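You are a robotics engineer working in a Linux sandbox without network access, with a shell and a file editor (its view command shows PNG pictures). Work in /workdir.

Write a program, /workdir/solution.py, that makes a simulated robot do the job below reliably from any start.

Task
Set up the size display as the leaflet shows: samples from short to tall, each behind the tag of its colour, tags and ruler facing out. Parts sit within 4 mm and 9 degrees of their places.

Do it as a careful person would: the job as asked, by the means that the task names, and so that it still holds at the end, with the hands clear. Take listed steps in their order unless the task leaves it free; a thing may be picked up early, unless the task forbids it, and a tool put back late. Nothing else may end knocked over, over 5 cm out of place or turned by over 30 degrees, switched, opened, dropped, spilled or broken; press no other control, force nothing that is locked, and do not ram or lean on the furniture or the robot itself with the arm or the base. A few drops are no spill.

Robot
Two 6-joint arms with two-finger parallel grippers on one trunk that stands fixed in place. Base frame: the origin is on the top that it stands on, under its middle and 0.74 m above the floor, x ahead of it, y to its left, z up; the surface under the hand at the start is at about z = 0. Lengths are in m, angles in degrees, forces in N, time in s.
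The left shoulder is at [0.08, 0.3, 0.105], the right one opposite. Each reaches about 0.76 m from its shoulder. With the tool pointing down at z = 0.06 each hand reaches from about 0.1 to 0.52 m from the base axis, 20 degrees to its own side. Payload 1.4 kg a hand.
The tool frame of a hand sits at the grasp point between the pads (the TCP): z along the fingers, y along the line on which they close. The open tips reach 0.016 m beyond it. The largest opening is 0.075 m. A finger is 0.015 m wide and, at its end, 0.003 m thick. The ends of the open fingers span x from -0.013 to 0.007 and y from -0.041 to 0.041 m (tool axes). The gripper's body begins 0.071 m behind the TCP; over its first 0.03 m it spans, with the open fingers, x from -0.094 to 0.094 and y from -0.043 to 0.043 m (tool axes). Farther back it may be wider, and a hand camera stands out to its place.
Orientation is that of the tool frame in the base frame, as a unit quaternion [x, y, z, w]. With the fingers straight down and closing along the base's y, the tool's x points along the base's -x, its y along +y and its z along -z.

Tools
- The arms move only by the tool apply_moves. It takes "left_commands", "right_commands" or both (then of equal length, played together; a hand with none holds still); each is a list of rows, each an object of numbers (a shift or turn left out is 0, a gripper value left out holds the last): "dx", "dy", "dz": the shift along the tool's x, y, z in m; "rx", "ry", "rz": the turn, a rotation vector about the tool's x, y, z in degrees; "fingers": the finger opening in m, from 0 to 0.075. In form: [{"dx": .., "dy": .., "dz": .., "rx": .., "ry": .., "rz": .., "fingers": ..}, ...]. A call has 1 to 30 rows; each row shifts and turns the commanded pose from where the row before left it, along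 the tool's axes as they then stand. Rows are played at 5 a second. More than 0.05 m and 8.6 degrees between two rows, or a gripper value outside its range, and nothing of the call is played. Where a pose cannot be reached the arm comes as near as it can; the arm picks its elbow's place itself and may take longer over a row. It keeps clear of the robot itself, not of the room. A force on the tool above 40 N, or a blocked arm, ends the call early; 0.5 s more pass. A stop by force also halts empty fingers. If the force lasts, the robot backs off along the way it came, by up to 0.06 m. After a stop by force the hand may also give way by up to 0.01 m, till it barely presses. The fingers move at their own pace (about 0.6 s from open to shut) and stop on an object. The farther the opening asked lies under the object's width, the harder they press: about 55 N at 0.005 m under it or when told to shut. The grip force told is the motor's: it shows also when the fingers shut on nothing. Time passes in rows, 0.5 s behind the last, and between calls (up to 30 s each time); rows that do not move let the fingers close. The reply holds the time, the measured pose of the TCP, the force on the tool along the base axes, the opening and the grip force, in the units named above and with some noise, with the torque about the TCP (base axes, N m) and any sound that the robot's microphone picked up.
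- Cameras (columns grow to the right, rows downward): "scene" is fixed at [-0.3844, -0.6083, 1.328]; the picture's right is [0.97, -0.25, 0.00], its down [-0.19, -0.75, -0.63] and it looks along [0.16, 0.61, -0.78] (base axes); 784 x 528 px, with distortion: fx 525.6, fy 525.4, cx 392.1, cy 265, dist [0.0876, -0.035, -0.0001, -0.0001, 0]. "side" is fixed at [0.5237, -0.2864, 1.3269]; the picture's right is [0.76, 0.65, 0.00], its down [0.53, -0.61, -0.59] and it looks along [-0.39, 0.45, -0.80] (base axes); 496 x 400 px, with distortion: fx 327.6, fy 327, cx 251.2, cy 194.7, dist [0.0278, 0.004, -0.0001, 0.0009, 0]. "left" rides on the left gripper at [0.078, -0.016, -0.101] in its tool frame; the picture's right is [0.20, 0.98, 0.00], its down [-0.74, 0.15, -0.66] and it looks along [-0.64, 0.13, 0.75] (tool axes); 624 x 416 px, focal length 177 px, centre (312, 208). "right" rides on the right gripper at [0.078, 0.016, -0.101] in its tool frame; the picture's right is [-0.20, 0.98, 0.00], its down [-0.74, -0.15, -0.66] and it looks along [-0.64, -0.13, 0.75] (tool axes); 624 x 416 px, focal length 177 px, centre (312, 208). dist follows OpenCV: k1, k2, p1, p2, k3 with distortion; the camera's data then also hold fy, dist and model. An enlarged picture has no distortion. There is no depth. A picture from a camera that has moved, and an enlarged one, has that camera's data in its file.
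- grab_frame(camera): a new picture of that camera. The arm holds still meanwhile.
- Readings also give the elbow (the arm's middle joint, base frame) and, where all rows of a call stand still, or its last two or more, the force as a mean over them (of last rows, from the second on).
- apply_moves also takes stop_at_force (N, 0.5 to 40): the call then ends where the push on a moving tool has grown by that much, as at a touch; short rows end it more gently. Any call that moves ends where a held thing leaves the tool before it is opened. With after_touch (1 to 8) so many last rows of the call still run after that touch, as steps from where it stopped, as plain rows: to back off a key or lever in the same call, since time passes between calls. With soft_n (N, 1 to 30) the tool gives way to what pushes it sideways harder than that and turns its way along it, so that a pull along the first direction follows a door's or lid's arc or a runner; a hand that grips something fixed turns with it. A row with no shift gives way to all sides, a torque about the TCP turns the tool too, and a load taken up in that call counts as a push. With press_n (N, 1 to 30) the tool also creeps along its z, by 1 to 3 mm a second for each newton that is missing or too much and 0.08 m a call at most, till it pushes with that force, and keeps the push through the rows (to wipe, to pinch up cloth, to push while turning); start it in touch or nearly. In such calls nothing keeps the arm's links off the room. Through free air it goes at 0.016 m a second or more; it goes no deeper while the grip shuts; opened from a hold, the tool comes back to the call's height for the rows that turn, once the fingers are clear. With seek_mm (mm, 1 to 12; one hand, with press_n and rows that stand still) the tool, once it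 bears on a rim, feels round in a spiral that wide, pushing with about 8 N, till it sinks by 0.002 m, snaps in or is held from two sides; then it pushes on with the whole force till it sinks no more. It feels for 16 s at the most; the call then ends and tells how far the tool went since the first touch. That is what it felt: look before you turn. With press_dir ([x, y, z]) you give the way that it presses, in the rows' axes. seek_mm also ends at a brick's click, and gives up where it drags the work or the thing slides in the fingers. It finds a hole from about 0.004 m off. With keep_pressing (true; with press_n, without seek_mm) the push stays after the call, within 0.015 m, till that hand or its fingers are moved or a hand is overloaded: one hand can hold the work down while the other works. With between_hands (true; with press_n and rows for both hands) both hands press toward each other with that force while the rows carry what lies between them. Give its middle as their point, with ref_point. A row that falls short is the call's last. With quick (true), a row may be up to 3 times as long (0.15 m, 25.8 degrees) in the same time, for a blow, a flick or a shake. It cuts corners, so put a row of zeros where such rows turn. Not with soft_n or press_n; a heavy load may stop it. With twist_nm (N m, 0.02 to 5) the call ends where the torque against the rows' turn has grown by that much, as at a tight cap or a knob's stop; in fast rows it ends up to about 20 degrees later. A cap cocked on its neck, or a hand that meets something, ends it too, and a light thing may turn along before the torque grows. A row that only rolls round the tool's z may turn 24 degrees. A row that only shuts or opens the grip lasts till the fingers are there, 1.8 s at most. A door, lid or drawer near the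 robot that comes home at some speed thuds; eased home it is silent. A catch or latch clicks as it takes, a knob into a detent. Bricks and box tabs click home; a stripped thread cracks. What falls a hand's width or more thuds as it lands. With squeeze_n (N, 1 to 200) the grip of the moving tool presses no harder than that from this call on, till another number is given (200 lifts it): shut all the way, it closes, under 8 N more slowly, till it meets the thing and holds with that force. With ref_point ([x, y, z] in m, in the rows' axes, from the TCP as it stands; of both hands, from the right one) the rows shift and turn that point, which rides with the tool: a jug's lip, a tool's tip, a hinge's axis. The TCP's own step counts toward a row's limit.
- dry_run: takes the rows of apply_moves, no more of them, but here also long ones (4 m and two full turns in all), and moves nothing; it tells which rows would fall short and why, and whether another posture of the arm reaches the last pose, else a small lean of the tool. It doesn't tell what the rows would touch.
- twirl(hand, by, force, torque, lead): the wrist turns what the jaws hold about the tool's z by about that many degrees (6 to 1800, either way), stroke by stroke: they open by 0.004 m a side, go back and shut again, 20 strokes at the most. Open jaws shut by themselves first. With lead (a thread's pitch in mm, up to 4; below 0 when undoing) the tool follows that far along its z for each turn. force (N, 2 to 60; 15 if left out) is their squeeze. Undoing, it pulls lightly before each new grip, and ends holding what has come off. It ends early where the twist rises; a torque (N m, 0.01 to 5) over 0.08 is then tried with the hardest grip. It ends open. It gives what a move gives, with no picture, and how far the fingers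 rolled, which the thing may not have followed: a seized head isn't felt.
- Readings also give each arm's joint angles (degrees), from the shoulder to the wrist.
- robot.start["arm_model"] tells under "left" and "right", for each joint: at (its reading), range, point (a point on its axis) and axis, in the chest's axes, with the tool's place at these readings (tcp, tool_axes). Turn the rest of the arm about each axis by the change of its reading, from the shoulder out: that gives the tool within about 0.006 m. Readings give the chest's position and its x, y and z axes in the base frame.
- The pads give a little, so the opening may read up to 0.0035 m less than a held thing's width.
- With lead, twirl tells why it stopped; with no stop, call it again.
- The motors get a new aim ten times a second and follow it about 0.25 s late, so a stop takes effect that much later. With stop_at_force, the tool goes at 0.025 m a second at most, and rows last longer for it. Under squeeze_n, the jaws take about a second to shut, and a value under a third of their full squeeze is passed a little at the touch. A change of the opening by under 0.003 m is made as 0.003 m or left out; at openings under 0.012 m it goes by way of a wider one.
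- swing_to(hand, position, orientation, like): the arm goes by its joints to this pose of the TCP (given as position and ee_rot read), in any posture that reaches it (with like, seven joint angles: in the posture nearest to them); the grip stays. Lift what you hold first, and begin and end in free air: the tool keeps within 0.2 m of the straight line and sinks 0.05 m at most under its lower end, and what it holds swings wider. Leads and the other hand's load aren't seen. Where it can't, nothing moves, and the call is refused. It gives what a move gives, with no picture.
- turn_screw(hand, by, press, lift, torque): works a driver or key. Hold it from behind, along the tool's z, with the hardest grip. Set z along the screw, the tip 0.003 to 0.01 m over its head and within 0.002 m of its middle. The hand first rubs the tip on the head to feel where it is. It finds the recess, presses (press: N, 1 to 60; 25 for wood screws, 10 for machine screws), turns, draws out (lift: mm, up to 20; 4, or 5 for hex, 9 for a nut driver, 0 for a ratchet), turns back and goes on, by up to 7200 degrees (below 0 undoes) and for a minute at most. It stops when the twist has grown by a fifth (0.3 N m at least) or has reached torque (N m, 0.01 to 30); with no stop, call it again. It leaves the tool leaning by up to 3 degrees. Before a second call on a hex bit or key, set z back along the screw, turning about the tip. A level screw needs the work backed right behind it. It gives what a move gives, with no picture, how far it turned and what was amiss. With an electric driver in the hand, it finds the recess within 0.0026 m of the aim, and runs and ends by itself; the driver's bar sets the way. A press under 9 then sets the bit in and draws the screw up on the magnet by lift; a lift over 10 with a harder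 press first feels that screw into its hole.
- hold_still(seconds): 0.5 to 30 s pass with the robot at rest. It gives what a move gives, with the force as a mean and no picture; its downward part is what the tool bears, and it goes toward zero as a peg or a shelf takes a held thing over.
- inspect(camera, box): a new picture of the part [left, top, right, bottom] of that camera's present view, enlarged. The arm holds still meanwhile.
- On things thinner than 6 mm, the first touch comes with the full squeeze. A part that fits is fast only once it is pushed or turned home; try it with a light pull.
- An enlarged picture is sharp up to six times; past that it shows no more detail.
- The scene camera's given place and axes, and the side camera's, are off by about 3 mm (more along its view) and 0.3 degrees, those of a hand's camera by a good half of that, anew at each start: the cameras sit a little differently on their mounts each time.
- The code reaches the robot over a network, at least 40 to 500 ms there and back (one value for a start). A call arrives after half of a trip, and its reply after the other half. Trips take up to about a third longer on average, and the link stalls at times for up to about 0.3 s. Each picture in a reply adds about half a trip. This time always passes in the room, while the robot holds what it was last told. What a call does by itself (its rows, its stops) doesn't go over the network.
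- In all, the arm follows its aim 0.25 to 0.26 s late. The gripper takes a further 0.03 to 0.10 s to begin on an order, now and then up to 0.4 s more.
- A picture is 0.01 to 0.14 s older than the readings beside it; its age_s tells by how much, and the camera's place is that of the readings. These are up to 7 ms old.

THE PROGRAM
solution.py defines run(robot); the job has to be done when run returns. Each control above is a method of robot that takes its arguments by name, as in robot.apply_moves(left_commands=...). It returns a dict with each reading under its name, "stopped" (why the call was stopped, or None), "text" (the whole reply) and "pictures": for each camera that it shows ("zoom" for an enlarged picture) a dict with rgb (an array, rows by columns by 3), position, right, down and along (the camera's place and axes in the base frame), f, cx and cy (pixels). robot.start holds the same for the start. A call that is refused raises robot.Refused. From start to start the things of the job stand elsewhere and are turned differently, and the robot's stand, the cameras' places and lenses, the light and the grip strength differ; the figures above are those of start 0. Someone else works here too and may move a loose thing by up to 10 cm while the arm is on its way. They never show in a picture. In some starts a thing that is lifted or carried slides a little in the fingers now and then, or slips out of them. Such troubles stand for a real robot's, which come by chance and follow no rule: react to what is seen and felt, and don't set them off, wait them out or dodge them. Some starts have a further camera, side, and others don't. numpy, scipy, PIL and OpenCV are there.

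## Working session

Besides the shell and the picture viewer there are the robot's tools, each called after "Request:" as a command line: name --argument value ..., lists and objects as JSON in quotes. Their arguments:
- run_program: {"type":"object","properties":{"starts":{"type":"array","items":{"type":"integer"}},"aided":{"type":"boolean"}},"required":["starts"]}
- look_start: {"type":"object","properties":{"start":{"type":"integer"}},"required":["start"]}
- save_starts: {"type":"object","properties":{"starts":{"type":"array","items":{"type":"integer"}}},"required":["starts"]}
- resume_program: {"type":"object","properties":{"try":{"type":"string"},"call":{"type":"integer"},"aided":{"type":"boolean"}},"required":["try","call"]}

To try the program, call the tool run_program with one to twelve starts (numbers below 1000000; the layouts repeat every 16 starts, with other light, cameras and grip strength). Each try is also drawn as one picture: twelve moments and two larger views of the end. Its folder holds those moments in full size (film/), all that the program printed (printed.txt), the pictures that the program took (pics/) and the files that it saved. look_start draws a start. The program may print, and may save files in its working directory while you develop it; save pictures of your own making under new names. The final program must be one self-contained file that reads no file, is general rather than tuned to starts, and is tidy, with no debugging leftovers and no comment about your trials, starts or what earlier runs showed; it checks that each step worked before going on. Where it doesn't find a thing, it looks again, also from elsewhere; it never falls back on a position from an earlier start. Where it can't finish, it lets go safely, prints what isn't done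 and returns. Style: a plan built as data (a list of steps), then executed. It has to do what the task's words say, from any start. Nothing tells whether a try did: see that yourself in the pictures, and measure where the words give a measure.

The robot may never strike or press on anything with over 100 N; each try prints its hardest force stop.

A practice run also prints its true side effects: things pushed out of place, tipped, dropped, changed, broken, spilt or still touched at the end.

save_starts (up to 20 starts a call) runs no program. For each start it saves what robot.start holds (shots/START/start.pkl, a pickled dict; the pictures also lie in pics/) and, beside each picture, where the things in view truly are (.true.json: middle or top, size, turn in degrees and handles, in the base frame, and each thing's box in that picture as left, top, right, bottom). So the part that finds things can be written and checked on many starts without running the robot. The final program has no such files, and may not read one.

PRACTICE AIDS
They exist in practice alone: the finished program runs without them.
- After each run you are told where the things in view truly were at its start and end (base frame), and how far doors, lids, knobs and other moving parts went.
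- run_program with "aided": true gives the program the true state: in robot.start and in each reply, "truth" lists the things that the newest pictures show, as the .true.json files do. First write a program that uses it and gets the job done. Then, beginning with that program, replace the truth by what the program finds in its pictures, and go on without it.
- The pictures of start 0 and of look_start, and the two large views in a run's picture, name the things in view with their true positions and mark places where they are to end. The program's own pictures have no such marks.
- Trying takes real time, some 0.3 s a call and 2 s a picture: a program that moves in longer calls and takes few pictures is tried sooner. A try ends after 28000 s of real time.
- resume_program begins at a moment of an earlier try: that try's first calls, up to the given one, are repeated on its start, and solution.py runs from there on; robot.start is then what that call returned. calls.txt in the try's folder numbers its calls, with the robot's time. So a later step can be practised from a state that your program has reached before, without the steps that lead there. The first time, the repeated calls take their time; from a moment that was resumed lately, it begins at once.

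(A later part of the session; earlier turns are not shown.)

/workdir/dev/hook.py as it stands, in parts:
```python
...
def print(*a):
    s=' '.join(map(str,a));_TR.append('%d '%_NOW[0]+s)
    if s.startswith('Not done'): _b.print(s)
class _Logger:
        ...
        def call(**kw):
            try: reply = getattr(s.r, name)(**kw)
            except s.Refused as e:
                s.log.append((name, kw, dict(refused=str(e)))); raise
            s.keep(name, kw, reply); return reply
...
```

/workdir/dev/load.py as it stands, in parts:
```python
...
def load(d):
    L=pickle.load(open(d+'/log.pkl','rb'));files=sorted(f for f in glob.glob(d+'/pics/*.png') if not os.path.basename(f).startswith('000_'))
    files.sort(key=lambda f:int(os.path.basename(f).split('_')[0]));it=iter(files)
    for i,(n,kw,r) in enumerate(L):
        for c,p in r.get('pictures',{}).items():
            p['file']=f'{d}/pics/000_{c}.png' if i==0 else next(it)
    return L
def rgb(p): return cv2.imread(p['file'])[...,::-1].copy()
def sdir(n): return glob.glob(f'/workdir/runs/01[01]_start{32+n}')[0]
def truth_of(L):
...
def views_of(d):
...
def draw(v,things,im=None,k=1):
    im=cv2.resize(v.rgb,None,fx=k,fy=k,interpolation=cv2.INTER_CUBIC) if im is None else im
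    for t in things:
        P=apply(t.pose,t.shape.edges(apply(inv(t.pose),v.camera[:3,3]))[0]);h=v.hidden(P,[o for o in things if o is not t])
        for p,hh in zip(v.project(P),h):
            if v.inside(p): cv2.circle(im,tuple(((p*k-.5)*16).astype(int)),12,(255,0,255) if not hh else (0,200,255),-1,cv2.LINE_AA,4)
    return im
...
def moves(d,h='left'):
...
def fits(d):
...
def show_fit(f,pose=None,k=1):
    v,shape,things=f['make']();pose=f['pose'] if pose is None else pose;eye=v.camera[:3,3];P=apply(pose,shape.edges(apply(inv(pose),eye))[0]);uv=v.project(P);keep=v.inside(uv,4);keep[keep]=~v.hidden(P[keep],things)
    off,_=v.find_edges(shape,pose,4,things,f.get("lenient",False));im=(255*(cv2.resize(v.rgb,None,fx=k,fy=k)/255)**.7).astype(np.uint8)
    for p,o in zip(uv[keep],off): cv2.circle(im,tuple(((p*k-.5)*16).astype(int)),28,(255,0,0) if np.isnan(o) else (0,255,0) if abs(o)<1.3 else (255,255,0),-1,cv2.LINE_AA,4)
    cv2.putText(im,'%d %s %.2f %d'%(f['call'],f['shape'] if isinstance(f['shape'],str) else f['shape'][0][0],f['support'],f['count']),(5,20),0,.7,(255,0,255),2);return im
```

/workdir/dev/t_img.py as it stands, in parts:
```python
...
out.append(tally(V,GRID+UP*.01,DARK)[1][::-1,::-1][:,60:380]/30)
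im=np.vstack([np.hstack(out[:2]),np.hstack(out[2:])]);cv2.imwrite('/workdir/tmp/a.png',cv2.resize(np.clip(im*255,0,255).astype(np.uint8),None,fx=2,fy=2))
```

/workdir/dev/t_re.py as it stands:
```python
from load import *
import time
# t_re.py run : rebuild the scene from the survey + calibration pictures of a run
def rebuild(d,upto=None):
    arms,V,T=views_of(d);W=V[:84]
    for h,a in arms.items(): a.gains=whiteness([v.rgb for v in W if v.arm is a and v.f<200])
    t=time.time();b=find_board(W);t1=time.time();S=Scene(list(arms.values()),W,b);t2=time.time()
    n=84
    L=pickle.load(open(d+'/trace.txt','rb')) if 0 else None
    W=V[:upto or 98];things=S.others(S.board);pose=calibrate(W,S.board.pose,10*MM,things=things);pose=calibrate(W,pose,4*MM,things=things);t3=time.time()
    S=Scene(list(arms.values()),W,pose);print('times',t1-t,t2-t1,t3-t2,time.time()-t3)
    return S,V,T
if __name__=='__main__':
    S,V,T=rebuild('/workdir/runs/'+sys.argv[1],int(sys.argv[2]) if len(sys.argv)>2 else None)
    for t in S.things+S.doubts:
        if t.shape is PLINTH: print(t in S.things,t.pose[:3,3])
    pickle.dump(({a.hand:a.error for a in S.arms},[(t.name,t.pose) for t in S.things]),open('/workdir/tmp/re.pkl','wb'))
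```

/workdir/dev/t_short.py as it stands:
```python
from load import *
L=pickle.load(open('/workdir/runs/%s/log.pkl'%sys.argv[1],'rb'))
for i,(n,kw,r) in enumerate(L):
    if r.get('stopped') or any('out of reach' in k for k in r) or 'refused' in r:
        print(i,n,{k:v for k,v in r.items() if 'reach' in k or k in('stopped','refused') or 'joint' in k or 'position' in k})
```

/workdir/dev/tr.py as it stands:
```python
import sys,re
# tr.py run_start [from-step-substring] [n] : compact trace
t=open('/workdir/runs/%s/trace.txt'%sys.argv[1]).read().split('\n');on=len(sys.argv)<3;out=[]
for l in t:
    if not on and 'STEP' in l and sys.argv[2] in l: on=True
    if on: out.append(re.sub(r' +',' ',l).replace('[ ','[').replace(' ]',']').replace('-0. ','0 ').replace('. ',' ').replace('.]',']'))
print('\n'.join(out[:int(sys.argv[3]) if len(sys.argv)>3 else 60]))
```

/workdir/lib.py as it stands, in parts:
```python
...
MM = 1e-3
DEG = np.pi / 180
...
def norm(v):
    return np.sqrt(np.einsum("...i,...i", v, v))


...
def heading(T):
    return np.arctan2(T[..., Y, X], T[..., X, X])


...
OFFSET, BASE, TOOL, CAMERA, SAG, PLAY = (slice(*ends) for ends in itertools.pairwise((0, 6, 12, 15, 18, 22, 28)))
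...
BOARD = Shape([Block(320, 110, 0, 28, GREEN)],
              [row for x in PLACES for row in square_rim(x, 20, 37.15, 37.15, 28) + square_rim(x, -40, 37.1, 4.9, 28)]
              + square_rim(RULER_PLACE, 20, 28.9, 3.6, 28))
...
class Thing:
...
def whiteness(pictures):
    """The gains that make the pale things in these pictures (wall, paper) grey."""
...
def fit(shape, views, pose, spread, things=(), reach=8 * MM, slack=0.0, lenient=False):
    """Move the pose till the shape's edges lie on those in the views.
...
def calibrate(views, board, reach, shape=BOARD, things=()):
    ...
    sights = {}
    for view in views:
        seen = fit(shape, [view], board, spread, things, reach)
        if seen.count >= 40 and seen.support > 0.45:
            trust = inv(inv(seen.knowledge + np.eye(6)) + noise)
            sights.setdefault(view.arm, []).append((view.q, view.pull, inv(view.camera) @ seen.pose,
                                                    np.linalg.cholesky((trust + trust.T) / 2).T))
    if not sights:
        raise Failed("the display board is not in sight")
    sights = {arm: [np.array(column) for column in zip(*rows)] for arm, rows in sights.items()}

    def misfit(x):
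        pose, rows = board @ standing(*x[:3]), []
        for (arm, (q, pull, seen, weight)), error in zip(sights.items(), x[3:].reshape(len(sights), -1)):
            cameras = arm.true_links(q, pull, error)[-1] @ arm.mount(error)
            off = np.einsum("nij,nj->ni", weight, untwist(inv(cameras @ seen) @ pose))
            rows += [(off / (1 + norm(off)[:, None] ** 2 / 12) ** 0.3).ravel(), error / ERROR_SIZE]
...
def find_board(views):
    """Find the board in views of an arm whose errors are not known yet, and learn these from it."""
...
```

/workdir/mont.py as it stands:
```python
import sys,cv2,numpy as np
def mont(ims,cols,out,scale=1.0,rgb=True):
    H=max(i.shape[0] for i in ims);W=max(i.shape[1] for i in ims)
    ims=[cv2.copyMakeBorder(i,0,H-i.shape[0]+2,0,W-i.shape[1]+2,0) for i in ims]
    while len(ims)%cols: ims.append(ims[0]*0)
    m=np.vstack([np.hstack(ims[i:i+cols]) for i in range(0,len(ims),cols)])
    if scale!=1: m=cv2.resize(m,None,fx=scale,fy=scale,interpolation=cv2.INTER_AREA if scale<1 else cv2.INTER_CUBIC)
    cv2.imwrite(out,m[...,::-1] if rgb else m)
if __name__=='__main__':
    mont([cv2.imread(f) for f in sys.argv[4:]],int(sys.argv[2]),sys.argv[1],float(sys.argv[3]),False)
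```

```bash
cd /workdir; python3 dev/tr.py 018_start82 "" 0 >/dev/null; grep -v "see \|held\|  over\|  dip\|  wall\|  push\|  up \|  home\|land\|width\|entry" runs/018_start82/trace.txt | sed -n '11,30p' | cut -c1-150; echo; head -50 runs/018_start83/trace.txt | cut -c1-150; cd dev;  python3 t_short.py 018_start83 | head -3 | cut -c1-600
```

```text
161   rack [0.7 0.3 0.5 0.5 0.4] 0.74 937 [-0.7  0.8 -0.1 -0.   0.1 -1.2]
161   rack [0.7 0.4 0.5 0.5 0.5] 0.74 938 [-0. -0.  0. -0.  0. -0.]
161   rack [0.7 0.4 0.5 0.5 0.5] 0.74 935 [-0. -0.  0. -0.  0. -0.]
161   tray 0.89
161    key light [0.8]
161    pill capsule [0.93, 0.3, 0.29, 0.26, 0.25]
161    match case [0.94, 0.26, 0.2, 0.2, 0.16]
161    monocular [0.81, 0.07, 0.07, 0.07, 0.04]
161    penlight [0.72, 0.29, 0.14, 0.12, 0.11, 0.11]
161    plinth [0.74, 0.73, 0.65, 0.62, 0.35, 0.23, 0.23, 0.18, 0.17, 0.15, 0.0, 0.0, 0.0]
168   again plinth [0.17, 0.2] [ -2.8   4.   -0.   -0.    0.  -12.2]
171   again plinth [0.2, 0.22] [ -2.6   4.1  -0.   -0.   -0.  -13.1]
173   again plinth [0.22, 0.22] [-3.   5.2 -0.  -0.   0.  -4.1]
182   again plinth [0.18, 0.18] [-0.4 -2.3  0.1 -0.  -0.  -2.7]
185   again plinth [0.12, 0.21] [-4.4 -2.4 -0.1  0.  -0.  -2.6]
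188   again plinth [0.12, 0.18] [-2.3 -3.1 -0.1  0.  -0.  -4.5]
195   again plinth [0.1, 0.08] [-6.6  2.5 -0.   0.  -0.  40.7]
198   again plinth [0.12, 0.12] [-3.9 -4.5  0.   0.  -0.   4.5]
200   again plinth [0.12, 0.14] [-5.1 -6.2  0.  -0.   0.   4. ]
208   again plinth [0.14, 0.07] [  6.2  22.1  -0.1   0.   -0.  -28.8]

121   rack [0.6 0.3 0.4 0.6 0.5] 0.36 521 [ 5.8  1.2  0.1  0.  -0.   0.3]
121   rack [0.7 0.4 0.6 0.6 0.5] 0.29 400 [ 0.2  1.7 -0.  -0.   0.   0.5]
121   rack [0.6 0.4 0.5 0.6 0.5] 0.29 399 [-0. -0.  0. -0. -0.  0.]
121   tray 0.67
121    key light [0.55, 0.13, 0.12, 0.1, 0.09]
121    pill capsule [0.49, 0.4, 0.3, 0.28, 0.23]
121    match case [0.54, 0.27, 0.2, 0.2, 0.18]
121    monocular [0.19, 0.14, 0.12, 0.05, 0.03]
121    penlight [0.49, 0.41, 0.33, 0.28, 0.14, 0.08]
121    plinth [0.56, 0.56, 0.49, 0.38, 0.34, 0.28, 0.28, 0.26, 0.22, 0.21, 0.16, 0.14, 0.12]
153   rack [0.7 0.4 0.5 0.6 0.5] 0.3 390 [ 2.9  3.1 -0.2 -0.  -0.   0.6]
153   rack [0.5 0.4 0.4 0.5 0.4] 0.25 273 [-5.   0.3  0.1 -0.   0.   0. ]
153   rack [0.5 0.3 0.4 0.5 0.4] 0.25 267 [-0.1  0.   0.1 -0.   0.  -0. ]
153   tray 0.66
153    key light [0.56, 0.12]
153    pill capsule [0.39, 0.36, 0.28, 0.26, 0.23]
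153    match case [0.45, 0.25, 0.24, 0.23, 0.16]
153    monocular [0.24, 0.12, 0.09, 0.08, 0.08]
153    penlight [0.44, 0.41, 0.37, 0.3, 0.19, 0.06]
153    plinth [0.61, 0.52, 0.41, 0.33, 0.3, 0.28, 0.27, 0.23, 0.22, 0.22, 0.16, 0.15, 0.14]
160   again pill capsule [0.76, 0.77] [ 0.4 -0.5  0.1 -0.  -0.  -0. ]
168   again match case [0.7, 0.15] [ -1.7 -19.5  -0.2  -0.   -0.   -0. ]
179   again monocular [0.32, 0.31] [-6.5  2.9  0.  -0.  -0.  -0. ]
182   again monocular [0.29, 0.26] [-6.2  2.7  0.   0.   0.   0. ]
184   again monocular [0.32, 0.26] [-6.8  2.8  0.1  0.  -0.   0. ]
195   again monocular [0.18, 0.08] [-11.4   0.8  -0.   -0.   -0.   -0. ]
197   again monocular [0.11, 0.11] [-10.2   9.2   0.   -0.   -0.   -0. ]
200   again monocular [0.14, 0.16] [-2.4 -3.7 -0.  -0.  -0.   0. ]
207   again monocular [0.05] [-4.   0.6 -0.   0.   0.  -0. ]
210   again monocular [0.04] [-4.   1.1 -0.   0.  -0.  -0. ]
213   again monocular [0.07, 0.06] [-11.9  -2.7   0.   -0.   -0.   -0. ]
223   again monocular [0.06, 0.04] [-4.4  3.2 -0.  -0.   0.  -0. ]
226   again monocular [0.08, 0.07] [-4.5  3.1  0.  -0.   0.   0. ]
230   again monocular [0.07, 0.1] [-0.4  5.   0.   0.   0.   0. ]
239   again monocular [0.08, 0.05, 0.04] [18.8  6.3 -0.  -0.   0.   0. ]
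242   again monocular [0.08, 0.04, 0.09] [-2.8  1.5  0.   0.  -0.  -0. ]
245   again monocular [0.1] [-2.5  0.1  0.  -0.   0.   0. ]
253   again penlight [0.22, 0.63] [  0.3 -16.    0.1   0.    0.   -0. ]
263   again plinth [0.35, 0.35] [  4.5  -9.9   0.    0.    0.  -49.6]
265   again plinth [0.35, 0.33] [ 14.6 -11.    0.1  -0.   -0.  -29.7]
267   again plinth [0.34, 0.3] [ 14.5 -11.3   0.    0.   -0.  -29.7]
276   again plinth [0.46, 0.45] [ 0.2  0.7  0.5  0.  -0.   1. ]
278   again plinth [0.54, 0.55] [-0.6  0.5  0.4  0.   0.   0.5]
286   again plinth [0.31, 0.28] [ -0.3 -11.1   0.    0.   -0.  -17.8]
289   again plinth [0.29, 0.3] [ 2.4 -4.4  0.   0.   0.   4.5]
292   again plinth [0.32, 0.28] [  1.  -10.8   0.   -0.   -0.  -18.5]
299   again plinth [0.36, 0.3, 0.3] [ 2.6 20.6  0.  -0.  -0.   0.2]
301   again plinth [0.32, 0.3] [ 3.2  0.3  0.  -0.   0.  -2.4]
304   again plinth [0.29, 0.33] [ 1.6  0.2 -0.1 -0.  -0.  -6. ]
312   again plinth [0.35, 0.25] [ -2.9 -19.    0.1  -0.    0.   66.8]
391 apply_moves {'stopped': None, 'left_position': [0.1425, 0.4454, 0.2894], 'left_joint angles': [-61.6, -31.2, 0.0, 89.9, 85.3, 88.6, -1.0], 'right_position': [0.0615, -0.1287, 0.1199], 'right_joint angles': [118.6, -7.6, 0.0, 120.4, 81.3, 109.0, -44.6], 'right hand out of reach, approached as far as the arm can': "row 13 (row 13: the arm would meet the robot's body; short by 0.005 m and 4.0 degrees)", "right joints allow a turn about the tool's z of": [0.0, -70.0], 'chest position': [0.0, -0.0, 0.1051]}
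392 apply_moves {'stopped': None, 'left_position': [0.1425, 0.4454, 0.2894], 'left_joint angles': [-61.6, -31.2, 0.0, 89.9, 85.3, 88.6, -1.0], 'right_position': [0.0616, -0.1288, 0.1198], 'right_joint angles': [118.6, -7.6, 0.0, 120.4, 81.3, 109.0, -44.6], 'right hand out of reach, approached as far as the arm can': "row 1 (row 1: the arm would meet the robot's body; short by 0.005 m and 1.0 degrees)", "right joints allow a turn about the tool's z of": [0.0, -70.0], 'chest position': [0.0, -0.0, 0.1051]}
393 apply_moves {'stopped': None, 'left_position': [0.1425, 0.4454, 0.2895], 'left_joint angles': [-61.6, -31.2, 0.0, 89.9, 85.3, 88.6, -1.0], 'right_position': [0.062, -0.1291, 0.1205], 'right_joint angles': [118.4, -7.8, 0.0, 120.5, 81.3, 109.0, -44.5], 'right hand out of reach, approached as far as the arm can': "row 9 (row 9: the arm would meet the robot's body; short by 0.004 m and 2.0 degrees)", "right joints allow a turn about the tool's z of": [0.0, -70.0], 'chest position': [0.0, -0.0, 0.1051]}Traceback (most recent call last):
  File "/workdir/dev/t_short.py", line 5, in <module>
    print(i,n,{k:v for k,v in r.items() if 'reach' in k or k in('stopped','refused') or 'joint' in k or 'position' in k})
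    ~~~~~^^^^^^^^^^^^^^^^^^^^^^^^^^^^^^^^^^^^^^^^^^^^^^^^^^^^^^^^^^^^^^^^^^^^^^^^^^^^^^^^^^^^^^^^^^^^^^^^^^^^^^^^^^^^^^^^
BrokenPipeError: [Errno 32] Broken pipe
```

```bash
cd /workdir/dev; export OMP_NUM_THREADS=1; cat > t_cb.py <<'E'
from load import *
import lib
d='/workdir/runs/'+sys.argv[1]
arms,V,T=views_of(d);W=V[:84];n=int(sys.argv[2]) if len(sys.argv)>2 else 98
for h,a in arms.items(): a.gains=whiteness([v.rgb for v in W if v.arm is a and v.f<200]);print(h,a.gains)
_c=lib.calibrate
def rep(tag,views,b):
    print(tag,'board',b[:2,3].round(3),round(heading(b)/DEG,1))
    for h,a in arms.items():
        F=[fit(BOARD,[v],b,[1e-5]*6,reach=2*MM) for v in views if v.arm is a]
        print('  ',h,(a.error[OFFSET]/DEG).round(1),(a.error[BASE]/U).round(1),(a.error[TOOL]/MM).round(1),' '.join('%d/%d'%(f.count,f.support*100) for f in F if f.count>25))
def cal(views,board,reach,shape=BOARD,things=()):
    if reach==12*MM: rep('aligned',views,board)
    b=_c(views,board,reach,shape,things);rep('cal %g'%reach,views,b);return b
lib.calibrate=cal
print([t for t in T if t['name']=='display board'][0])
b=find_board(W);b=cal(V[:n],b,10*MM);b=cal(V[:n],b,4*MM)
ims=[draw(v,[Thing('b',BOARD,b)]) for v in V[84:n]];ims=[cv2.resize(i,(312,208)) for i in ims]
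while len(ims)%4: ims.append(ims[0]*0)
cv2.imwrite('/workdir/tmp/a.png',np.vstack([np.hstack(ims[i:i+4]) for i in range(0,len(ims),4)])[...,::-1])
E
grep -c "inspect\|grab" <(head -154 ../runs/018_start83/calls.txt); python3 t_cb.py 018_start83 98
```

```text
97
left [0.932 1.018 1.058]
right [0.959 1.006 1.041]
{'name': 'display board', 'centre': [0.342, 0.284, 0.014], 'size': [0.32, 0.11, 0.028], 'yaw': 83.0, 'tilt': 0, 'foot_top_z': [0.0, 0.028]}
aligned board [0.341 0.269] 81.9
   left [ 0.4  1.4 -2.2  1.3 -3.3  0. ] [0. 0. 0. 0. 0. 0.] [0. 0. 0.] 61/76 42/59 176/78 160/73 89/26 31/12 58/35 36/12 68/20 40/11 154/78 57/29 40/74
   right [ 2.7 -2.7  1.6  1.7 -3.1 -1.2] [0. 0. 0. 0. 0. 0.] [0. 0. 0.] 58/21 35/17 58/17 54/16 96/28 111/33
cal 0.012 board [0.344 0.273] 81.9
   left [ 0.1  0.4  0.3  0.1 -2.6 -0.1] [ 1.2 -2.5 -0.4 -0.1 -0.8  0. ] [-2.   0.1  0.4] 78/97 78/100 204/89 212/96 334/100 311/93 206/84 199/81 83/83 44/42 146/89 178/91 143/93 288/98 157/79 328/98 290/86 178/92 194/99 52/96 54/96
   right [ 1.3 -0.   0.   1.8 -2.5 -0.2] [-1.2  2.5  1.   0.9  0.6  0.1] [ 0.4 -2.5 -0.3] 145/54 98/52 169/50 154/46 86/25 106/31
cal 0.005 board [0.343 0.271] 81.8
   left [-0.1  0.2  0.4  0.2 -2.5  0. ] [ 1.  -4.2  0.2  0.2 -0.8 -0. ] [-2.4  0.2  0.3] 80/100 79/100 204/89 213/96 329/98 305/91 208/85 211/85 84/84 73/70 154/95 179/91 144/92 29/61 286/97 164/82 325/97 303/90 184/95 193/98 53/98 54/96
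   right [ 1.2  0.1 -0.   2.1 -2.1 -0.3] [-1.   4.2  3.2  0.8  0.7  0.1] [ 1.5 -0.6 -0.4] 142/53 93/50 170/50 171/51 46/61 172/51 120/35
cal 0.01 board [0.341 0.264] 81.5
   left [-0.2 -0.8  0.4  0.3 -2.5 -0.1] [ -0.2 -10.    8.9   0.3  -0.6  -0. ] [-5.5  0.3  9.5] 79/100 78/100 202/88 212/96 326/97 309/92 206/84 212/86 84/84 71/68 152/95 176/91 141/91 29/61 283/98 163/82 325/97 303/90 182/94 193/98 53/98 54/96 32/10 31/10 65/25 150/51 37/13
   right [ 0.   0.7 -1.2  4.1 -1.1  0.3] [ 0.2 10.   1.6  0.7  0.1  0. ] [-1.1 -4.8  1.7] 144/54 107/56 170/50 174/52 49/66 191/57 136/40 31/9 26/10 93/35 31/12 43/16 58/26
cal 0.004 board [0.341 0.266] 81.5
   left [-0.6 -0.6  1.1 -0.7 -2.2  0.2] [ 0.1 -7.8  6.7  0.3 -0.7 -0.1] [-3.9 -0.2  4.2] 79/98 78/98 203/89 212/96 328/98 309/92 206/84 212/86 84/84 73/70 154/95 176/91 142/92 28/59 283/98 164/82 325/97 303/90 182/94 193/98 53/98 54/96 64/19 180/58 41/13 195/65 133/52 167/57 152/57
   right [ 0.7  0.4  0.   2.8 -1.6 -0.5] [-0.1  7.8  5.4  1.   0.2  0.1] [ 0.1 -0.9 -0.7] 143/53 107/56 175/52 174/52 50/64 183/54 130/38 58/17 39/14 40/16 57/21 79/33
```

View /workdir/tmp/a.png

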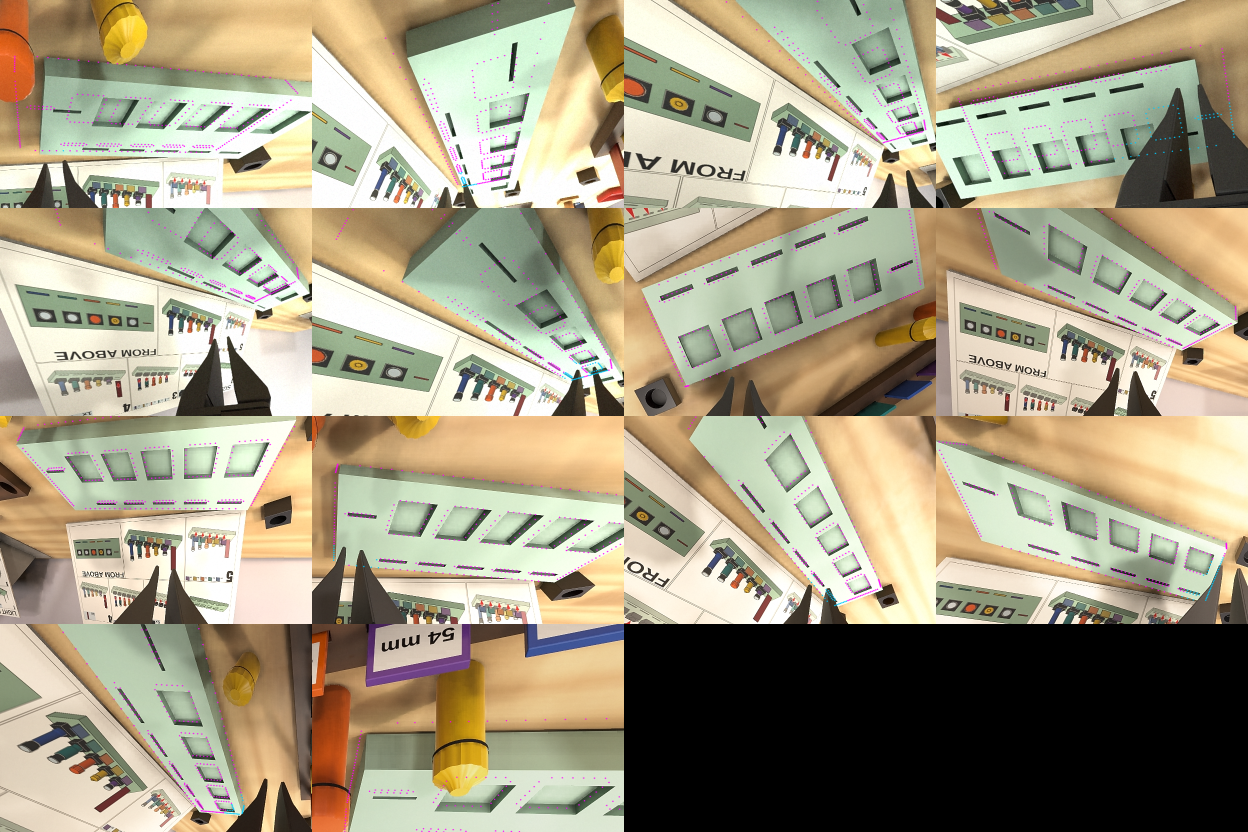

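```bash
cd /workdir/dev; export OMP_NUM_THREADS=1; python3 tr.py 018_start86 "plinth 5" 42 | cut -c1-120; python3 tr.py 018_start86 "ruler" 12 | cut -c1-120;  python3 tr.py 018_start86 "pill capsule's" 14 | cut -c1-120
```

```text
262 STEP plinth 5
262 take plinth [571.7 558.3 -0] left 2.12 32 36 True
264 see plinth 0.98 88 [1.8 2.5 -1.8 0.2 0 -1.1]
272 land [-3.2 3.5 -4.7 -0.4 -0.3 0.2]
273 width 34.9 36.0
275 held 0.18 13 [1.6 1.3 1.1 -0.3 0.5 0.2]
275 held 0.41 29 [-2.4 0.5 -9.4 0 2.8 0.4]
275 entry 0.33 [18 -18 0] [9 9 -0] in tool [0.6 0.7 -0.4]
278 see display board 0.85 132 [2.6 1.8 -0.7 0.1 -0.3 -0.2]
279 held 0.41 28 [-0.1 1 0.3 0.1 -0.2 0.1]
279 held 0.51 34 [-3.5 0.9 4.4 -0.2 -0.2 0]
279 see display board 0.87 102 [1.1 -0.2 -0.9 0 -0.1 0]
281 held 0.43 30 [0.1 0.2 -0.2 0 -0.2 -0.2]
281 held 0.47 31 [-3.5 0.1 2.6 -0.1 3.4 -0.2]
281 see display board 0.87 103 [-0.1 -0.4 -0.1 0 0 0.1]
287 over [-4.3 8.6 5.6] [10.2 9.1 -0] [-1.2 4.9 2.6 3.4 2.5 0.6]
288 dip [-4.1 9.7 5.1] [10 9.1 0.1] [-1.2 6 3.1 -0.9 2.5 0.4]
289 sway [-3.5 10.4 5.3] [9.8 9 0.3] [-1.2 5.8 3.6 -1.1 2.6 0.1]
290 sway [-3 11.1 5.3] [10.1 8.9 0.5] [-1.1 6 3.2 -0.6 2.6 -0.1]
291 sway [-2.5 12 5.4] [10.2 8.8 0.4] [-1.1 5.8 3.4 -0.6 2.7 -0]
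292 sway [-2 12.6 5.1] [10.2 8.7 0.3] [-1.1 5.7 3.5 -0.6 2.8 0.1]
292 TROUBLE the plinth missed its seat
293 entry 0.33 [18 -18 0] [9 9 -0] in tool [0.6 0.7 -0.4]
295 see display board 0.92 134 [-2.5 -0.4 -0.1 0.2 -0.2 0.5]
296 held 0.43 28 [-3 0 -0.4 0 0.2 -0.1]
296 held 0.52 33 [-5.7 -0.1 4.8 0 -5 -0.1]
296 see display board 0.87 103 [0.6 0.2 -0.2 -0.1 0.1 -0.2]
298 held 0.45 29 [-1.2 0 1 0 0.7 -0.2]
298 held 0.43 27 [-2.3 -0.1 5.2 0 -5.7 -0]
298 see display board 0.87 102 [0.2 0.3 0.4 0 0.1 -0]
304 over [-2.6 5.9 6.7] [9.2 8.5 0] [-0.8 4.9 2.3 -3.6 4 -0.4]
305 dip [-2.6 6.2 6.2] [9.2 8.5 0] [-0.8 6.6 2.3 -4 4 -0.4]
306 sway [-2.2 8.1 6.2] [9.1 8.2 0.3] [-0.9 6.2 2.8 -4 4.3 -0.7]
307 sway [-1.5 18.5 6] [11.1 8 0.4] [-1 5.9 2.9 -1.9 4.3 -0.6]
308 sway [-1.3 19.4 5.7] [11.4 8 0.2] [-0.9 5.9 2.7 -1.5 4.3 -0.4]
309 sway [-3.2 32.9 6.1] [14.2 8.7 0.2] [-0.9 5.6 2.9 1 3.4 0]
309 TROUBLE the plinth missed its seat
310 TROUBLE no room to set the plinth in
311 TROUBLE no room to set the plinth in
312 TROUBLE no room to set the plinth in
313 TROUBLE no room to set the plinth in
314 TROUBLE no room to set the plinth in
528 STEP ruler
528 take ruler [319.1 389.3 4.5] left 1.82 32 3 True
532 see tag rack 1.0 6 [0.8 0 0 0 0 -0.2]
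532 TROUBLE the tag rack is not where it was
538 again tag rack [0.23, 0.66, 0.65] [-1.9 0.1 -0.3 0 -0.2 -0.2]
538 take ruler [319.8 391.2 3.8] left 1.8 32 3 True
540 see tag rack 1.0 6 [0.6 0 0 0 0 0.1]
540 TROUBLE the tag rack is not where it was
547 again tag rack [0.15, 0.26, 0.69] [1.7 0.7 0.3 0 0 -0.5]
547 take ruler [321.7 389.5 4] left 1.8 32 3 True
550 see tag rack 1.0 5 [0.5 0 0 0 0 0.4]
550 TROUBLE the tag rack is not where it was
631 STEP pill capsule's tag
631 take pill capsule's tag [319.1 338.5 11.9] left 4.63 40 4 True
633 see tag rack 0.94 91 [-1.8 -1.1 0.4 -0.1 -0.1 0.4]
634 see tag rack 0.95 93 [-0.1 -0.3 -0.1 -0.2 0 -0.1]
642 land [2.6 -7.9 1 1.4 0.4 -1.3]
643 width 3.0999999999999996 4.0
645 held 0.74 20 [0.9 1.4 -0.4 -0.3 -0.3 0.1]
645 held 0.85 23 [2.4 1.1 -3.3 -0.1 -2.8 0.2]
645 TROUBLE no room to set the pill capsule's tag in
646 TROUBLE no room to set the pill capsule's tag in
647 TROUBLE no room to set the pill capsule's tag in
648 TROUBLE no room to set the pill capsule's tag in
649 TROUBLE no room to set the pill capsule's tag in
650 TROUBLE no room to set the pill capsule's tag in
```

```bash
cd /workdir/dev; export OMP_NUM_THREADS=1; python3 tr.py 018_start91 "pill capsule" 48 | cut -c1-120; python3 tr.py 018_start91 "match case's" 32 | cut -c1-120
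```

```text
365 STEP pill capsule
365 take pill capsule [478.7 -288.7 -0.1] right 0.87 24 24 True
368 see pill capsule 0.81 54 [0.3 -1.5 -0.5 -0.1 -0.1 -0]
372 land [-0.8 -0.8 0.6 0.1 -0.1 -0.1]
373 width 22.599999999999998 24.0
375 held 0.65 31 [0.9 0.7 1.3 -0.4 -0.7 0.3]
375 held 0.78 39 [3 0.7 -0.7 -0.4 -5.2 0.3]
375 entry 0.07 [-7.8 -7.8 0] [12.7 -12.7 0] in tool [-0.9 0.3 0.4]
377 see display board 0.97 224 [0.1 -0.7 0.5 -0.2 0.2 -0.1]
378 held 0.72 39 [-0.7 -0.2 0.6 0 -1.1 0]
378 held 0.8 43 [-0.2 0 0.5 0.2 -2.4 -0.1]
378 see display board 0.92 204 [-0.1 0 0.1 0 0.1 0]
380 held 0.79 42 [-0.5 -0.1 1.2 0.3 -0.4 -0.2]
380 held 0.77 41 [-1.5 -0.3 2.2 0.2 0.4 -0.1]
380 see display board 0.9 188 [0 0.3 -0.1 0.1 0 -0.1]
386 over [4 2.6 3.3] [12.6 -13 0.2] [0.1 0.5 -1.4 0.7 0.4 0.2]
387 dip [4.7 2.3 -2.3] [12.8 -12.4 0.2] [0.1 0.6 -1.1 -0.6 0.3 0]
388 sway [8.2 1.9 -1.2] [12.7 -13.2 0.4] [0.1 0.8 -1.3 0.3 0.1 0.1]
389 sway [9.1 1.9 -1.3] [12.5 -13.3 0.5] [0 0.8 -1.3 0.5 0.3 0.1]
390 sway [8.3 2.8 -1] [12.5 -13.2 0.5] [0 0.8 -1.2 0.2 0.4 0.1]
391 sway [8.9 1.5 -0.8] [12.4 -13.2 0.3] [0 0.7 -1 0.2 0.5 0.2]
391 TROUBLE the pill capsule missed its seat
392 entry 0.07 [-7.8 -7.8 0] [12.7 -12.7 0] in tool [-0.9 0.3 0.4]
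394 see display board 0.93 317 [0.9 0.7 -0.6 -0.1 -0.1 0.4]
395 held 0.76 41 [0.5 -0.4 -0.4 0 -0.4 0]
395 held 0.76 41 [1.8 -0.2 -1.8 0 -1.5 -0]
395 see display board 0.91 242 [-0.1 -0.1 0.1 0 0 -0]
397 held 0.7 38 [0.2 0.1 -0.2 0 -0.2 -0]
397 held 0.69 37 [0.9 0.2 -0.9 0 -0.8 -0]
397 see display board 0.91 230 [-0.3 0.3 0.5 0 0.2 -0.1]
403 over [0.9 2.5 -1.2] [13 -12.3 -0.3] [0 0.6 -1.3 0.8 0.1 0.1]
404 dip [4.1 5.5 -1.7] [13.1 -12.6 -0.2] [-0.1 0.5 -0.7 -0.1 0.2 0.1]
405 sway [6.1 6.8 -0.5] [13.4 -13 -0.1] [-0.1 0.5 -0.7 0.3 0.1 0.1]
406 sway [5 7.2 -1.2] [13.4 -12.8 -0.1] [-0.1 0.4 -0.7 0.2 0 0.1]
407 sway [3.8 6.4 -2.1] [13.2 -12.5 -0.2] [-0.2 0.4 -0.7 -0.1 0.1 0.2]
408 sway [3.1 5.8 -2.3] [13.3 -12.1 -0.2] [0 0.3 -0.5 -0.5 -0.2 0.2]
408 TROUBLE the pill capsule missed its seat
409 entry 0.07 [-7.8 -7.8 0] [12.7 -12.7 0] in tool [-0.9 0.3 0.3]
411 see display board 0.97 227 [-0.4 -0.7 0 0 -0.1 -0.1]
412 held 0.72 39 [-0.5 -0.2 0.7 0.2 0.1 -0.2]
412 held 0.72 39 [-1.6 -0.4 1.9 0.1 1 -0.1]
412 see display board 0.94 186 [0 -0.1 0 0 0 -0.1]
414 held 0.89 48 [-0.3 -0.2 0.2 0 0.2 0]
414 see display board 0.93 182 [-0.6 -0.3 0.2 0 0 0.1]
420 over [1.5 3.8 -0] [12.9 -12.4 -0.1] [-0.2 -0.7 -1.4 0.6 0.3 0.4]
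421 dip [5.8 2.4 2.2] [12.7 -13.5 -0] [-0.1 1.2 -1.5 0.4 0.4 0.3]
422 sway [6.7 2 1.4] [12.9 -13.4 0] [0 0.9 -1.2 0.4 0.1 0.2]
423 sway [7.1 0.9 1.9] [12.8 -13.3 -0.1] [0 0.7 -0.8 0.1 0.2 0.3]
768 STEP match case's tag
768 take match case's tag [234.6 -117.4 11.5] right 2.17 8 4 True
774 see tag rack 0.7 59 [-2.2 -1.2 0.1 0 0 0.6]
775 see tag rack 0.64 52 [0.3 0.2 0.6 0.1 0 -0.1]
780 land [-0.6 0.5 0.5 -0.1 -0.1 -0.2]
781 width 3.2 4.0
783 held 1.0 24 [0.1 0.7 0.3 0 0.1 -0.2]
783 entry 0.24 [18 0 0] [0 13 0] in tool [-1 0 0.1]
785 see display board 0.69 121 [0.7 -0.4 1.1 -0.1 0.3 -0.4]
786 held 0.88 21 [0.4 0.2 0.5 -0.1 -0.4 0.1]
786 see display board 0.68 89 [-0.7 -0.1 -0.4 -0.1 0 0]
788 held 0.96 23 [0.2 0 0.2 0 -0.2 -0.1]
788 see display board 0.66 78 [-0.8 -0.5 -0.5 0.2 0 0.2]
791 over [-4.3 -0.6 1.8] [0.2 12.9 0] [0.4 -0.5 -1.3 0.9 -0.3 0.4]
792 dip [-7.4 2 1.7] [0.6 13.3 0.2] [0.4 1.2 -0.9 -0.2 -0.3 0.3]
793 sway [-11.2 7.4 1.8] [1.6 13.9 0.6] [0.4 1 -0.7 0.9 -0.1 -0]
794 sway [-11.2 8.7 1.6] [2 13.7 0.7] [0.3 0.9 -0.7 1.1 0.4 -0.1]
795 sway [-12.3 12.3 1.4] [2.7 13.8 0.7] [0.4 0.7 -0.6 1.6 0.7 -0.2]
796 sway [-11.2 10.1 2.1] [2 13.8 0.7] [0.5 0.7 -0.4 0.9 0.2 -0.3]
796 TROUBLE the match case's tag missed its seat
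797 entry 0.22 [18 0 0] [0 13 0] in tool [-1 0 0.1]
799 see display board 0.73 130 [1 1.2 -1 0.1 0.2 -0.3]
800 held 0.96 23 [-0.1 -0.1 0.3 0.1 -0.3 0.1]
800 see display board 0.58 80 [-0.3 -0.1 -0.1 0.3 -0.1 0.1]
802 held 0.96 23 [0.1 0 0 -0.1 -0.2 0]
802 see display board 0.65 74 [0.5 0.7 1.1 0.1 -0.1 -0]
803 over [-4.4 0.4 1.4] [0.1 13.3 0] [0.5 1.2 -0.6 0 -0.7 0.1]
804 dip [-4.6 0.4 1.1] [0 13.2 -0.1] [0.5 2 -0.5 -0.8 -0.7 0.2]
805 sway [-4.8 0.9 1.4] [0 12.8 -0.1] [0.4 1.7 0.1 -1.2 -0.4 0.2]
806 sway [-4.5 1.5 1.3] [0.1 12.8 -0.1] [0.4 1.7 0 -1.1 -0.3 0.2]
807 sway [-11.7 12.6 1] [2.5 14.2 0.4] [0.5 1.7 -0.3 1.8 0.4 -0.2]
808 sway [-13 15.3 1.4] [2.8 14.3 0.5] [0.6 1.4 0.1 1.9 0.5 -0.5]
```

```bash
cd /workdir/dev; export OMP_NUM_THREADS=1; python3 tr.py 018_start88 "plinth 2" 16 | cut -c1-120; python3 tr.py 018_start88 "monocular's" 10 | cut -c1-120; cat > sf2.py <<'E'
from load import *
# sf2.py run:call[:index] ... : small overlays of single-view fits (or the plain picture), several runs
T=[];C={}
for a in sys.argv[1:]:
    d,c,*k=a.split(':');d=glob.glob('/workdir/runs/*_start'+d)[-1] if '_' not in d else '/workdir/runs/'+d
    if d not in C: C[d]=fits(d),load(d)
    F=[f for f in C[d][0] if f['call']==int(c)]
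    if F: im=show_fit(F[int(k[0]) if k else 0])
    else:
        j=int(c)
        while not C[d][1][j][2].get('pictures'): j-=1
        im=rgb(list(C[d][1][j][2]['pictures'].values())[0]);cv2.putText(im,str(j),(5,20),0,.7,(255,0,255),2)
    T.append(cv2.resize(im,(468,312),interpolation=cv2.INTER_AREA))
while len(T)%3: T.append(T[0]*0)
cv2.imwrite('/workdir/tmp/a.png',np.vstack([np.hstack(T[i:i+3]) for i in range(0,len(T),3)])[...,::-1])
E
python3 sf2.py 86:264 86:275:0 86:281:0 86:634 86:645:0 82:168 82:171 82:173 88:169
```

```text
167 STEP plinth 2
167 take plinth [292.9 669.2 -0.1] left 1.68 8 36 True
169 see plinth 0.04 4 [-0.8 0.8 0 0 0 -0.6]
169 TROUBLE the plinth is not where it was
175 again plinth [0.33, 0.12, 0.11, 0.08, 0.01] [14.8 -97 -0.1 0 0 6]
178 again plinth [0.68, 0.12, 0.06, 0.06, 0.01] [13.3 -95.2 0 0 0 -3.6]
178 take plinth [378.8 626.2 -0.1] left 1.63 16 36 True
181 see plinth 0.99 89 [0.7 -0.9 -0.2 0.1 -0.1 -0.1]
184 land [-0.3 -0.2 0.6 -0.1 -0.3 0]
185 width 35.0 36.0
187 held 0.78 54 [-0.3 -1.2 0 -0.1 -0.3 -0.1]
187 held 0.75 52 [-0.3 -1.1 0 -0.1 -0.3 -0]
187 entry 0.2 [18 18 0] [-9 9 0] in tool [0.7 -0.7 -0.2]
189 see display board 0.99 204 [-0.6 0 0.1 -0.1 0.1 -0.2]
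190 held 0.91 63 [-0.2 0.1 0.2 0 0 -0.1]
190 see display board 0.85 124 [0.4 0 -0.2 0 0 -0]
619 STEP monocular's tag
619 take monocular's tag [248 404.2 12.4] left 4.27 16 4 True
621 see tag rack 0.95 91 [1.5 -1.2 0.1 -0.1 0 -0.6]
622 see tag rack 0.97 83 [-0.4 -0.2 -0.8 -0.1 0 0.1]
625 land [-0.4 0.5 1.3 -0.1 0.2 -0.4]
626 width 3.0 4.0
628 held 1.0 19 [-0.8 -1.1 0.1 0.1 0.6 -0.3]
628 TROUBLE no room to set the monocular's tag in
629 TROUBLE no room to set the monocular's tag in
630 TROUBLE no room to set the monocular's tag in
```

View /workdir/tmp/a.png

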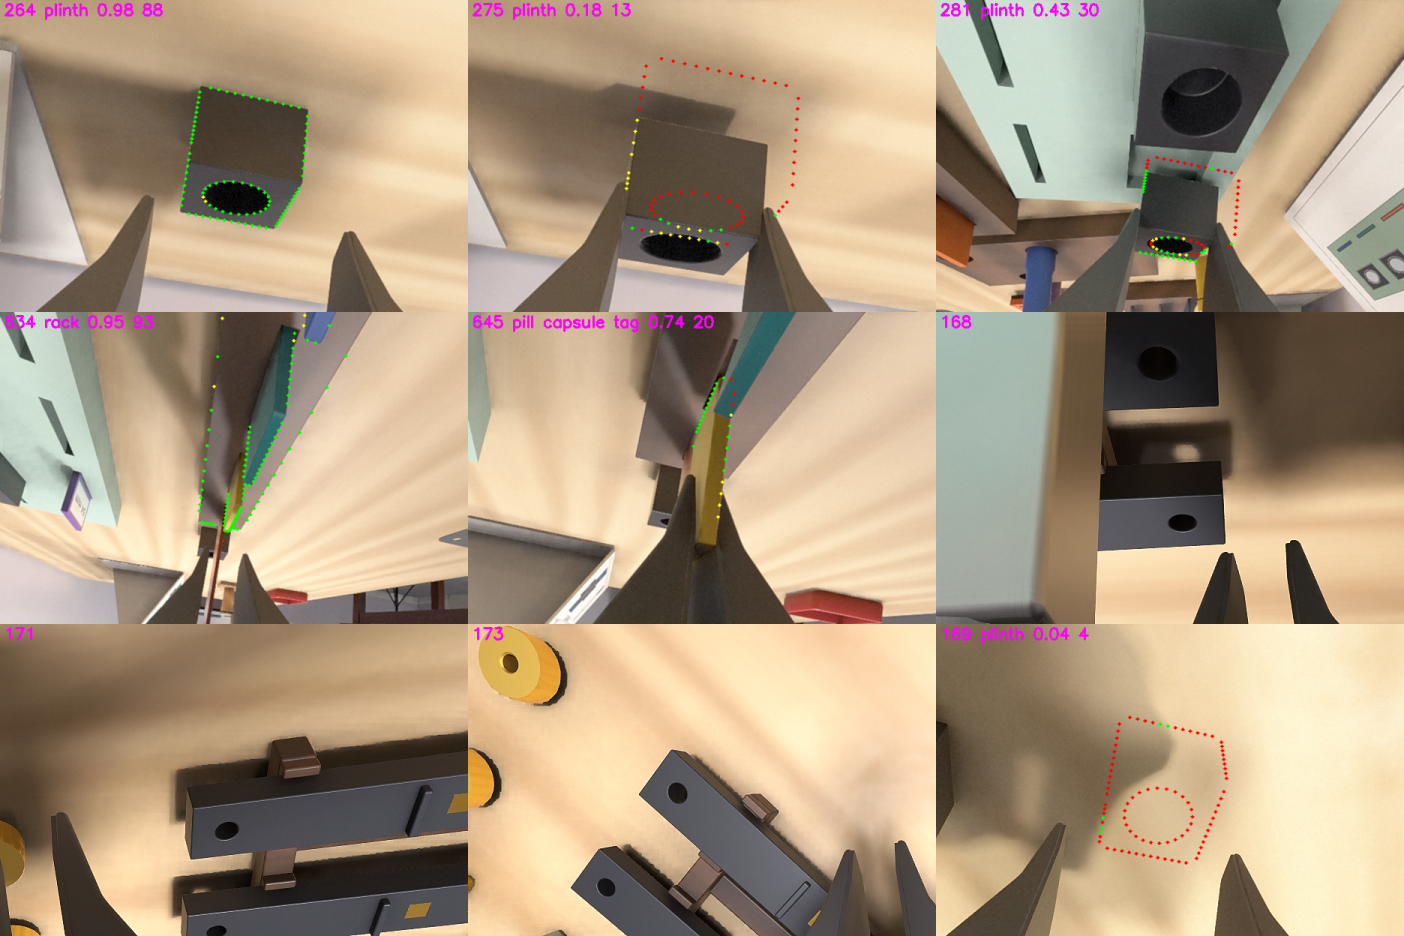

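```bash
cd /workdir/dev; export OMP_NUM_THREADS=1; cat > t_tr.py <<'E'
from load import *
# t_tr.py run name x y [r]: truth history of things near a place
L=pickle.load(open('/workdir/runs/%s/log.pkl'%sys.argv[1],'rb'));last=None
for i,(n,kw,r) in enumerate(L):
    for t in r.get('truth') or []:
        if t['name']==sys.argv[2] and norm(np.array(t['centre'][:2])-[float(sys.argv[3]),float(sys.argv[4])])<float((sys.argv[5:] or [.05])[0]):
            k=(t['centre'],t['yaw'],t['tilt'])
            if k!=last: print(i,*k)
            last=k
E
python3 t_tr.py 018_start88 plinth .378 .801; python3 t_tr.py 018_start86 plinth .559 .563; python3 - <<'E'
from load import *
for m in moves('/workdir/runs/018_start86'):
    if 263<=m['i']<=274: print(m['i'],(m['q']/DEG).round(1),((m['aims'][-1]-m['q'])/DEG).round(1),m['r']['left_position'],m['r']['left_ft_force'])
E
python3 t_re.py 018_start82 98 | tail -15
```

```text
0 [0.378, 0.801, 0.014] -116.0 0
424 [0.365, 0.829, 0.014] -131.0 0
0 [0.559, 0.563, 0.014] -91.0 0
266 [0.568, 0.563, 0.014] -90.0 0
267 [0.576, 0.562, 0.014] -90.0 0
268 [0.578, 0.557, 0.019] -91.0 18
269 [0.578, 0.561, 0.014] -86.0 0
270 [0.578, 0.562, 0.014] -87.0 0
272 [0.578, 0.563, 0.014] -88.0 0
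273 [0.581, 0.569, 0.014] -93.0 0
274 [0.581, 0.569, 0.029] -93.0 0
263 [ 32.7  47.5  53.4  53.1 -18.  -28.2] [ 0.   0.5  0.4 -1.3 -0.5  0.9] [0.5283, 0.5637, 0.0643] [-2.5, -2.6, -0.3]
265 [ 32.5  51.1  49.1  53.3 -18.3 -29.2] [-0.5  0.3  0.7 -0.8 -0.4  0.1] [0.5404, 0.5682, 0.0557] [-3.8, -2.6, -0.6]
266 [ 31.5  57.6  39.9  55.1 -17.8 -27.7] [-0.7  0.6  2.4 -1.1  0.7  0.7] [0.5613, 0.5706, 0.0443] [-3.0, -1.1, 0.5]
267 [ 31.1  57.2  41.2  52.6 -17.8 -27.1] [-1.   1.7  2.8 -0.1  0.9  0.4] [0.5679, 0.5695, 0.0435] [0.5, 1.1, 6.8]
268 [ 30.5  57.1  41.6  52.8 -18.1 -26.6] [-0.7  2.9  2.9  1.2  1.5 -0.1] [0.5692, 0.5622, 0.042] [1.7, 1.4, 8.4]
269 [ 30.7  59.3  42.3  53.5 -17.7 -27.4] [ 0.3  1.9  2.3  1.5  1.6 -0.3] [0.561, 0.561, 0.0165] [-1.4, -3.1, 5.1]
270 [ 31.3  59.5  40.3  55.6 -16.6 -27.5] [-0.  -1.7  1.1 -0.4  0.6 -0.2] [0.5556, 0.5691, 0.0229] [3.9, 1.4, 1.1]
271 [ 31.   57.9  42.2  53.9 -17.4 -27.8] [-0.3 -1.3  0.6 -0.6 -0.5  0.1] [0.56, 0.5656, 0.0302] [-1.0, -1.2, -0.2]
272 [ 31.   58.6  40.   54.6 -17.5 -27.6] [-0.5  0.2  1.3 -1.6 -0.6  0.6] [0.5635, 0.5674, 0.0347] [-2.3, -0.5, 0.4]
273 [ 31.1  58.7  40.   54.3 -17.8 -27.6] [-0.5  0.1  1.4 -1.3 -0.3  0.5] [0.5651, 0.5674, 0.0345] [-2.7, -0.7, 1.3]
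274 [ 31.1  61.6  30.8  61.  -17.7 -27.4] [-0.3 -1.1  3.  -1.6 -0.1  0.3] [0.5656, 0.5683, 0.0492] [-6.7, -4.2, -2.2]
   plinth [0.74, 0.74, 0.6, 0.48, 0.38, 0.25, 0.24, 0.23, 0.21, 0.0, 0.0, 0.0, 0.0]
times 9.247000455856323 16.88537836074829 8.427054405212402 19.746994018554688
True [0.142 0.176 0.   ]
True [0.23  0.406 0.   ]
True [0.323 0.487 0.   ]
False [0.412 0.46  0.   ]
False [ 0.545 -0.737  0.   ]
False [ 0.262 -0.441  0.   ]
False [ 0.21  -0.449  0.   ]
False [ 0.261 -0.624  0.   ]
False [ 0.319 -0.844  0.   ]
False [0.72  0.225 0.   ]
False [0.725 0.28  0.   ]
False [0.72  0.255 0.   ]
False [0.725 0.305 0.   ]
```

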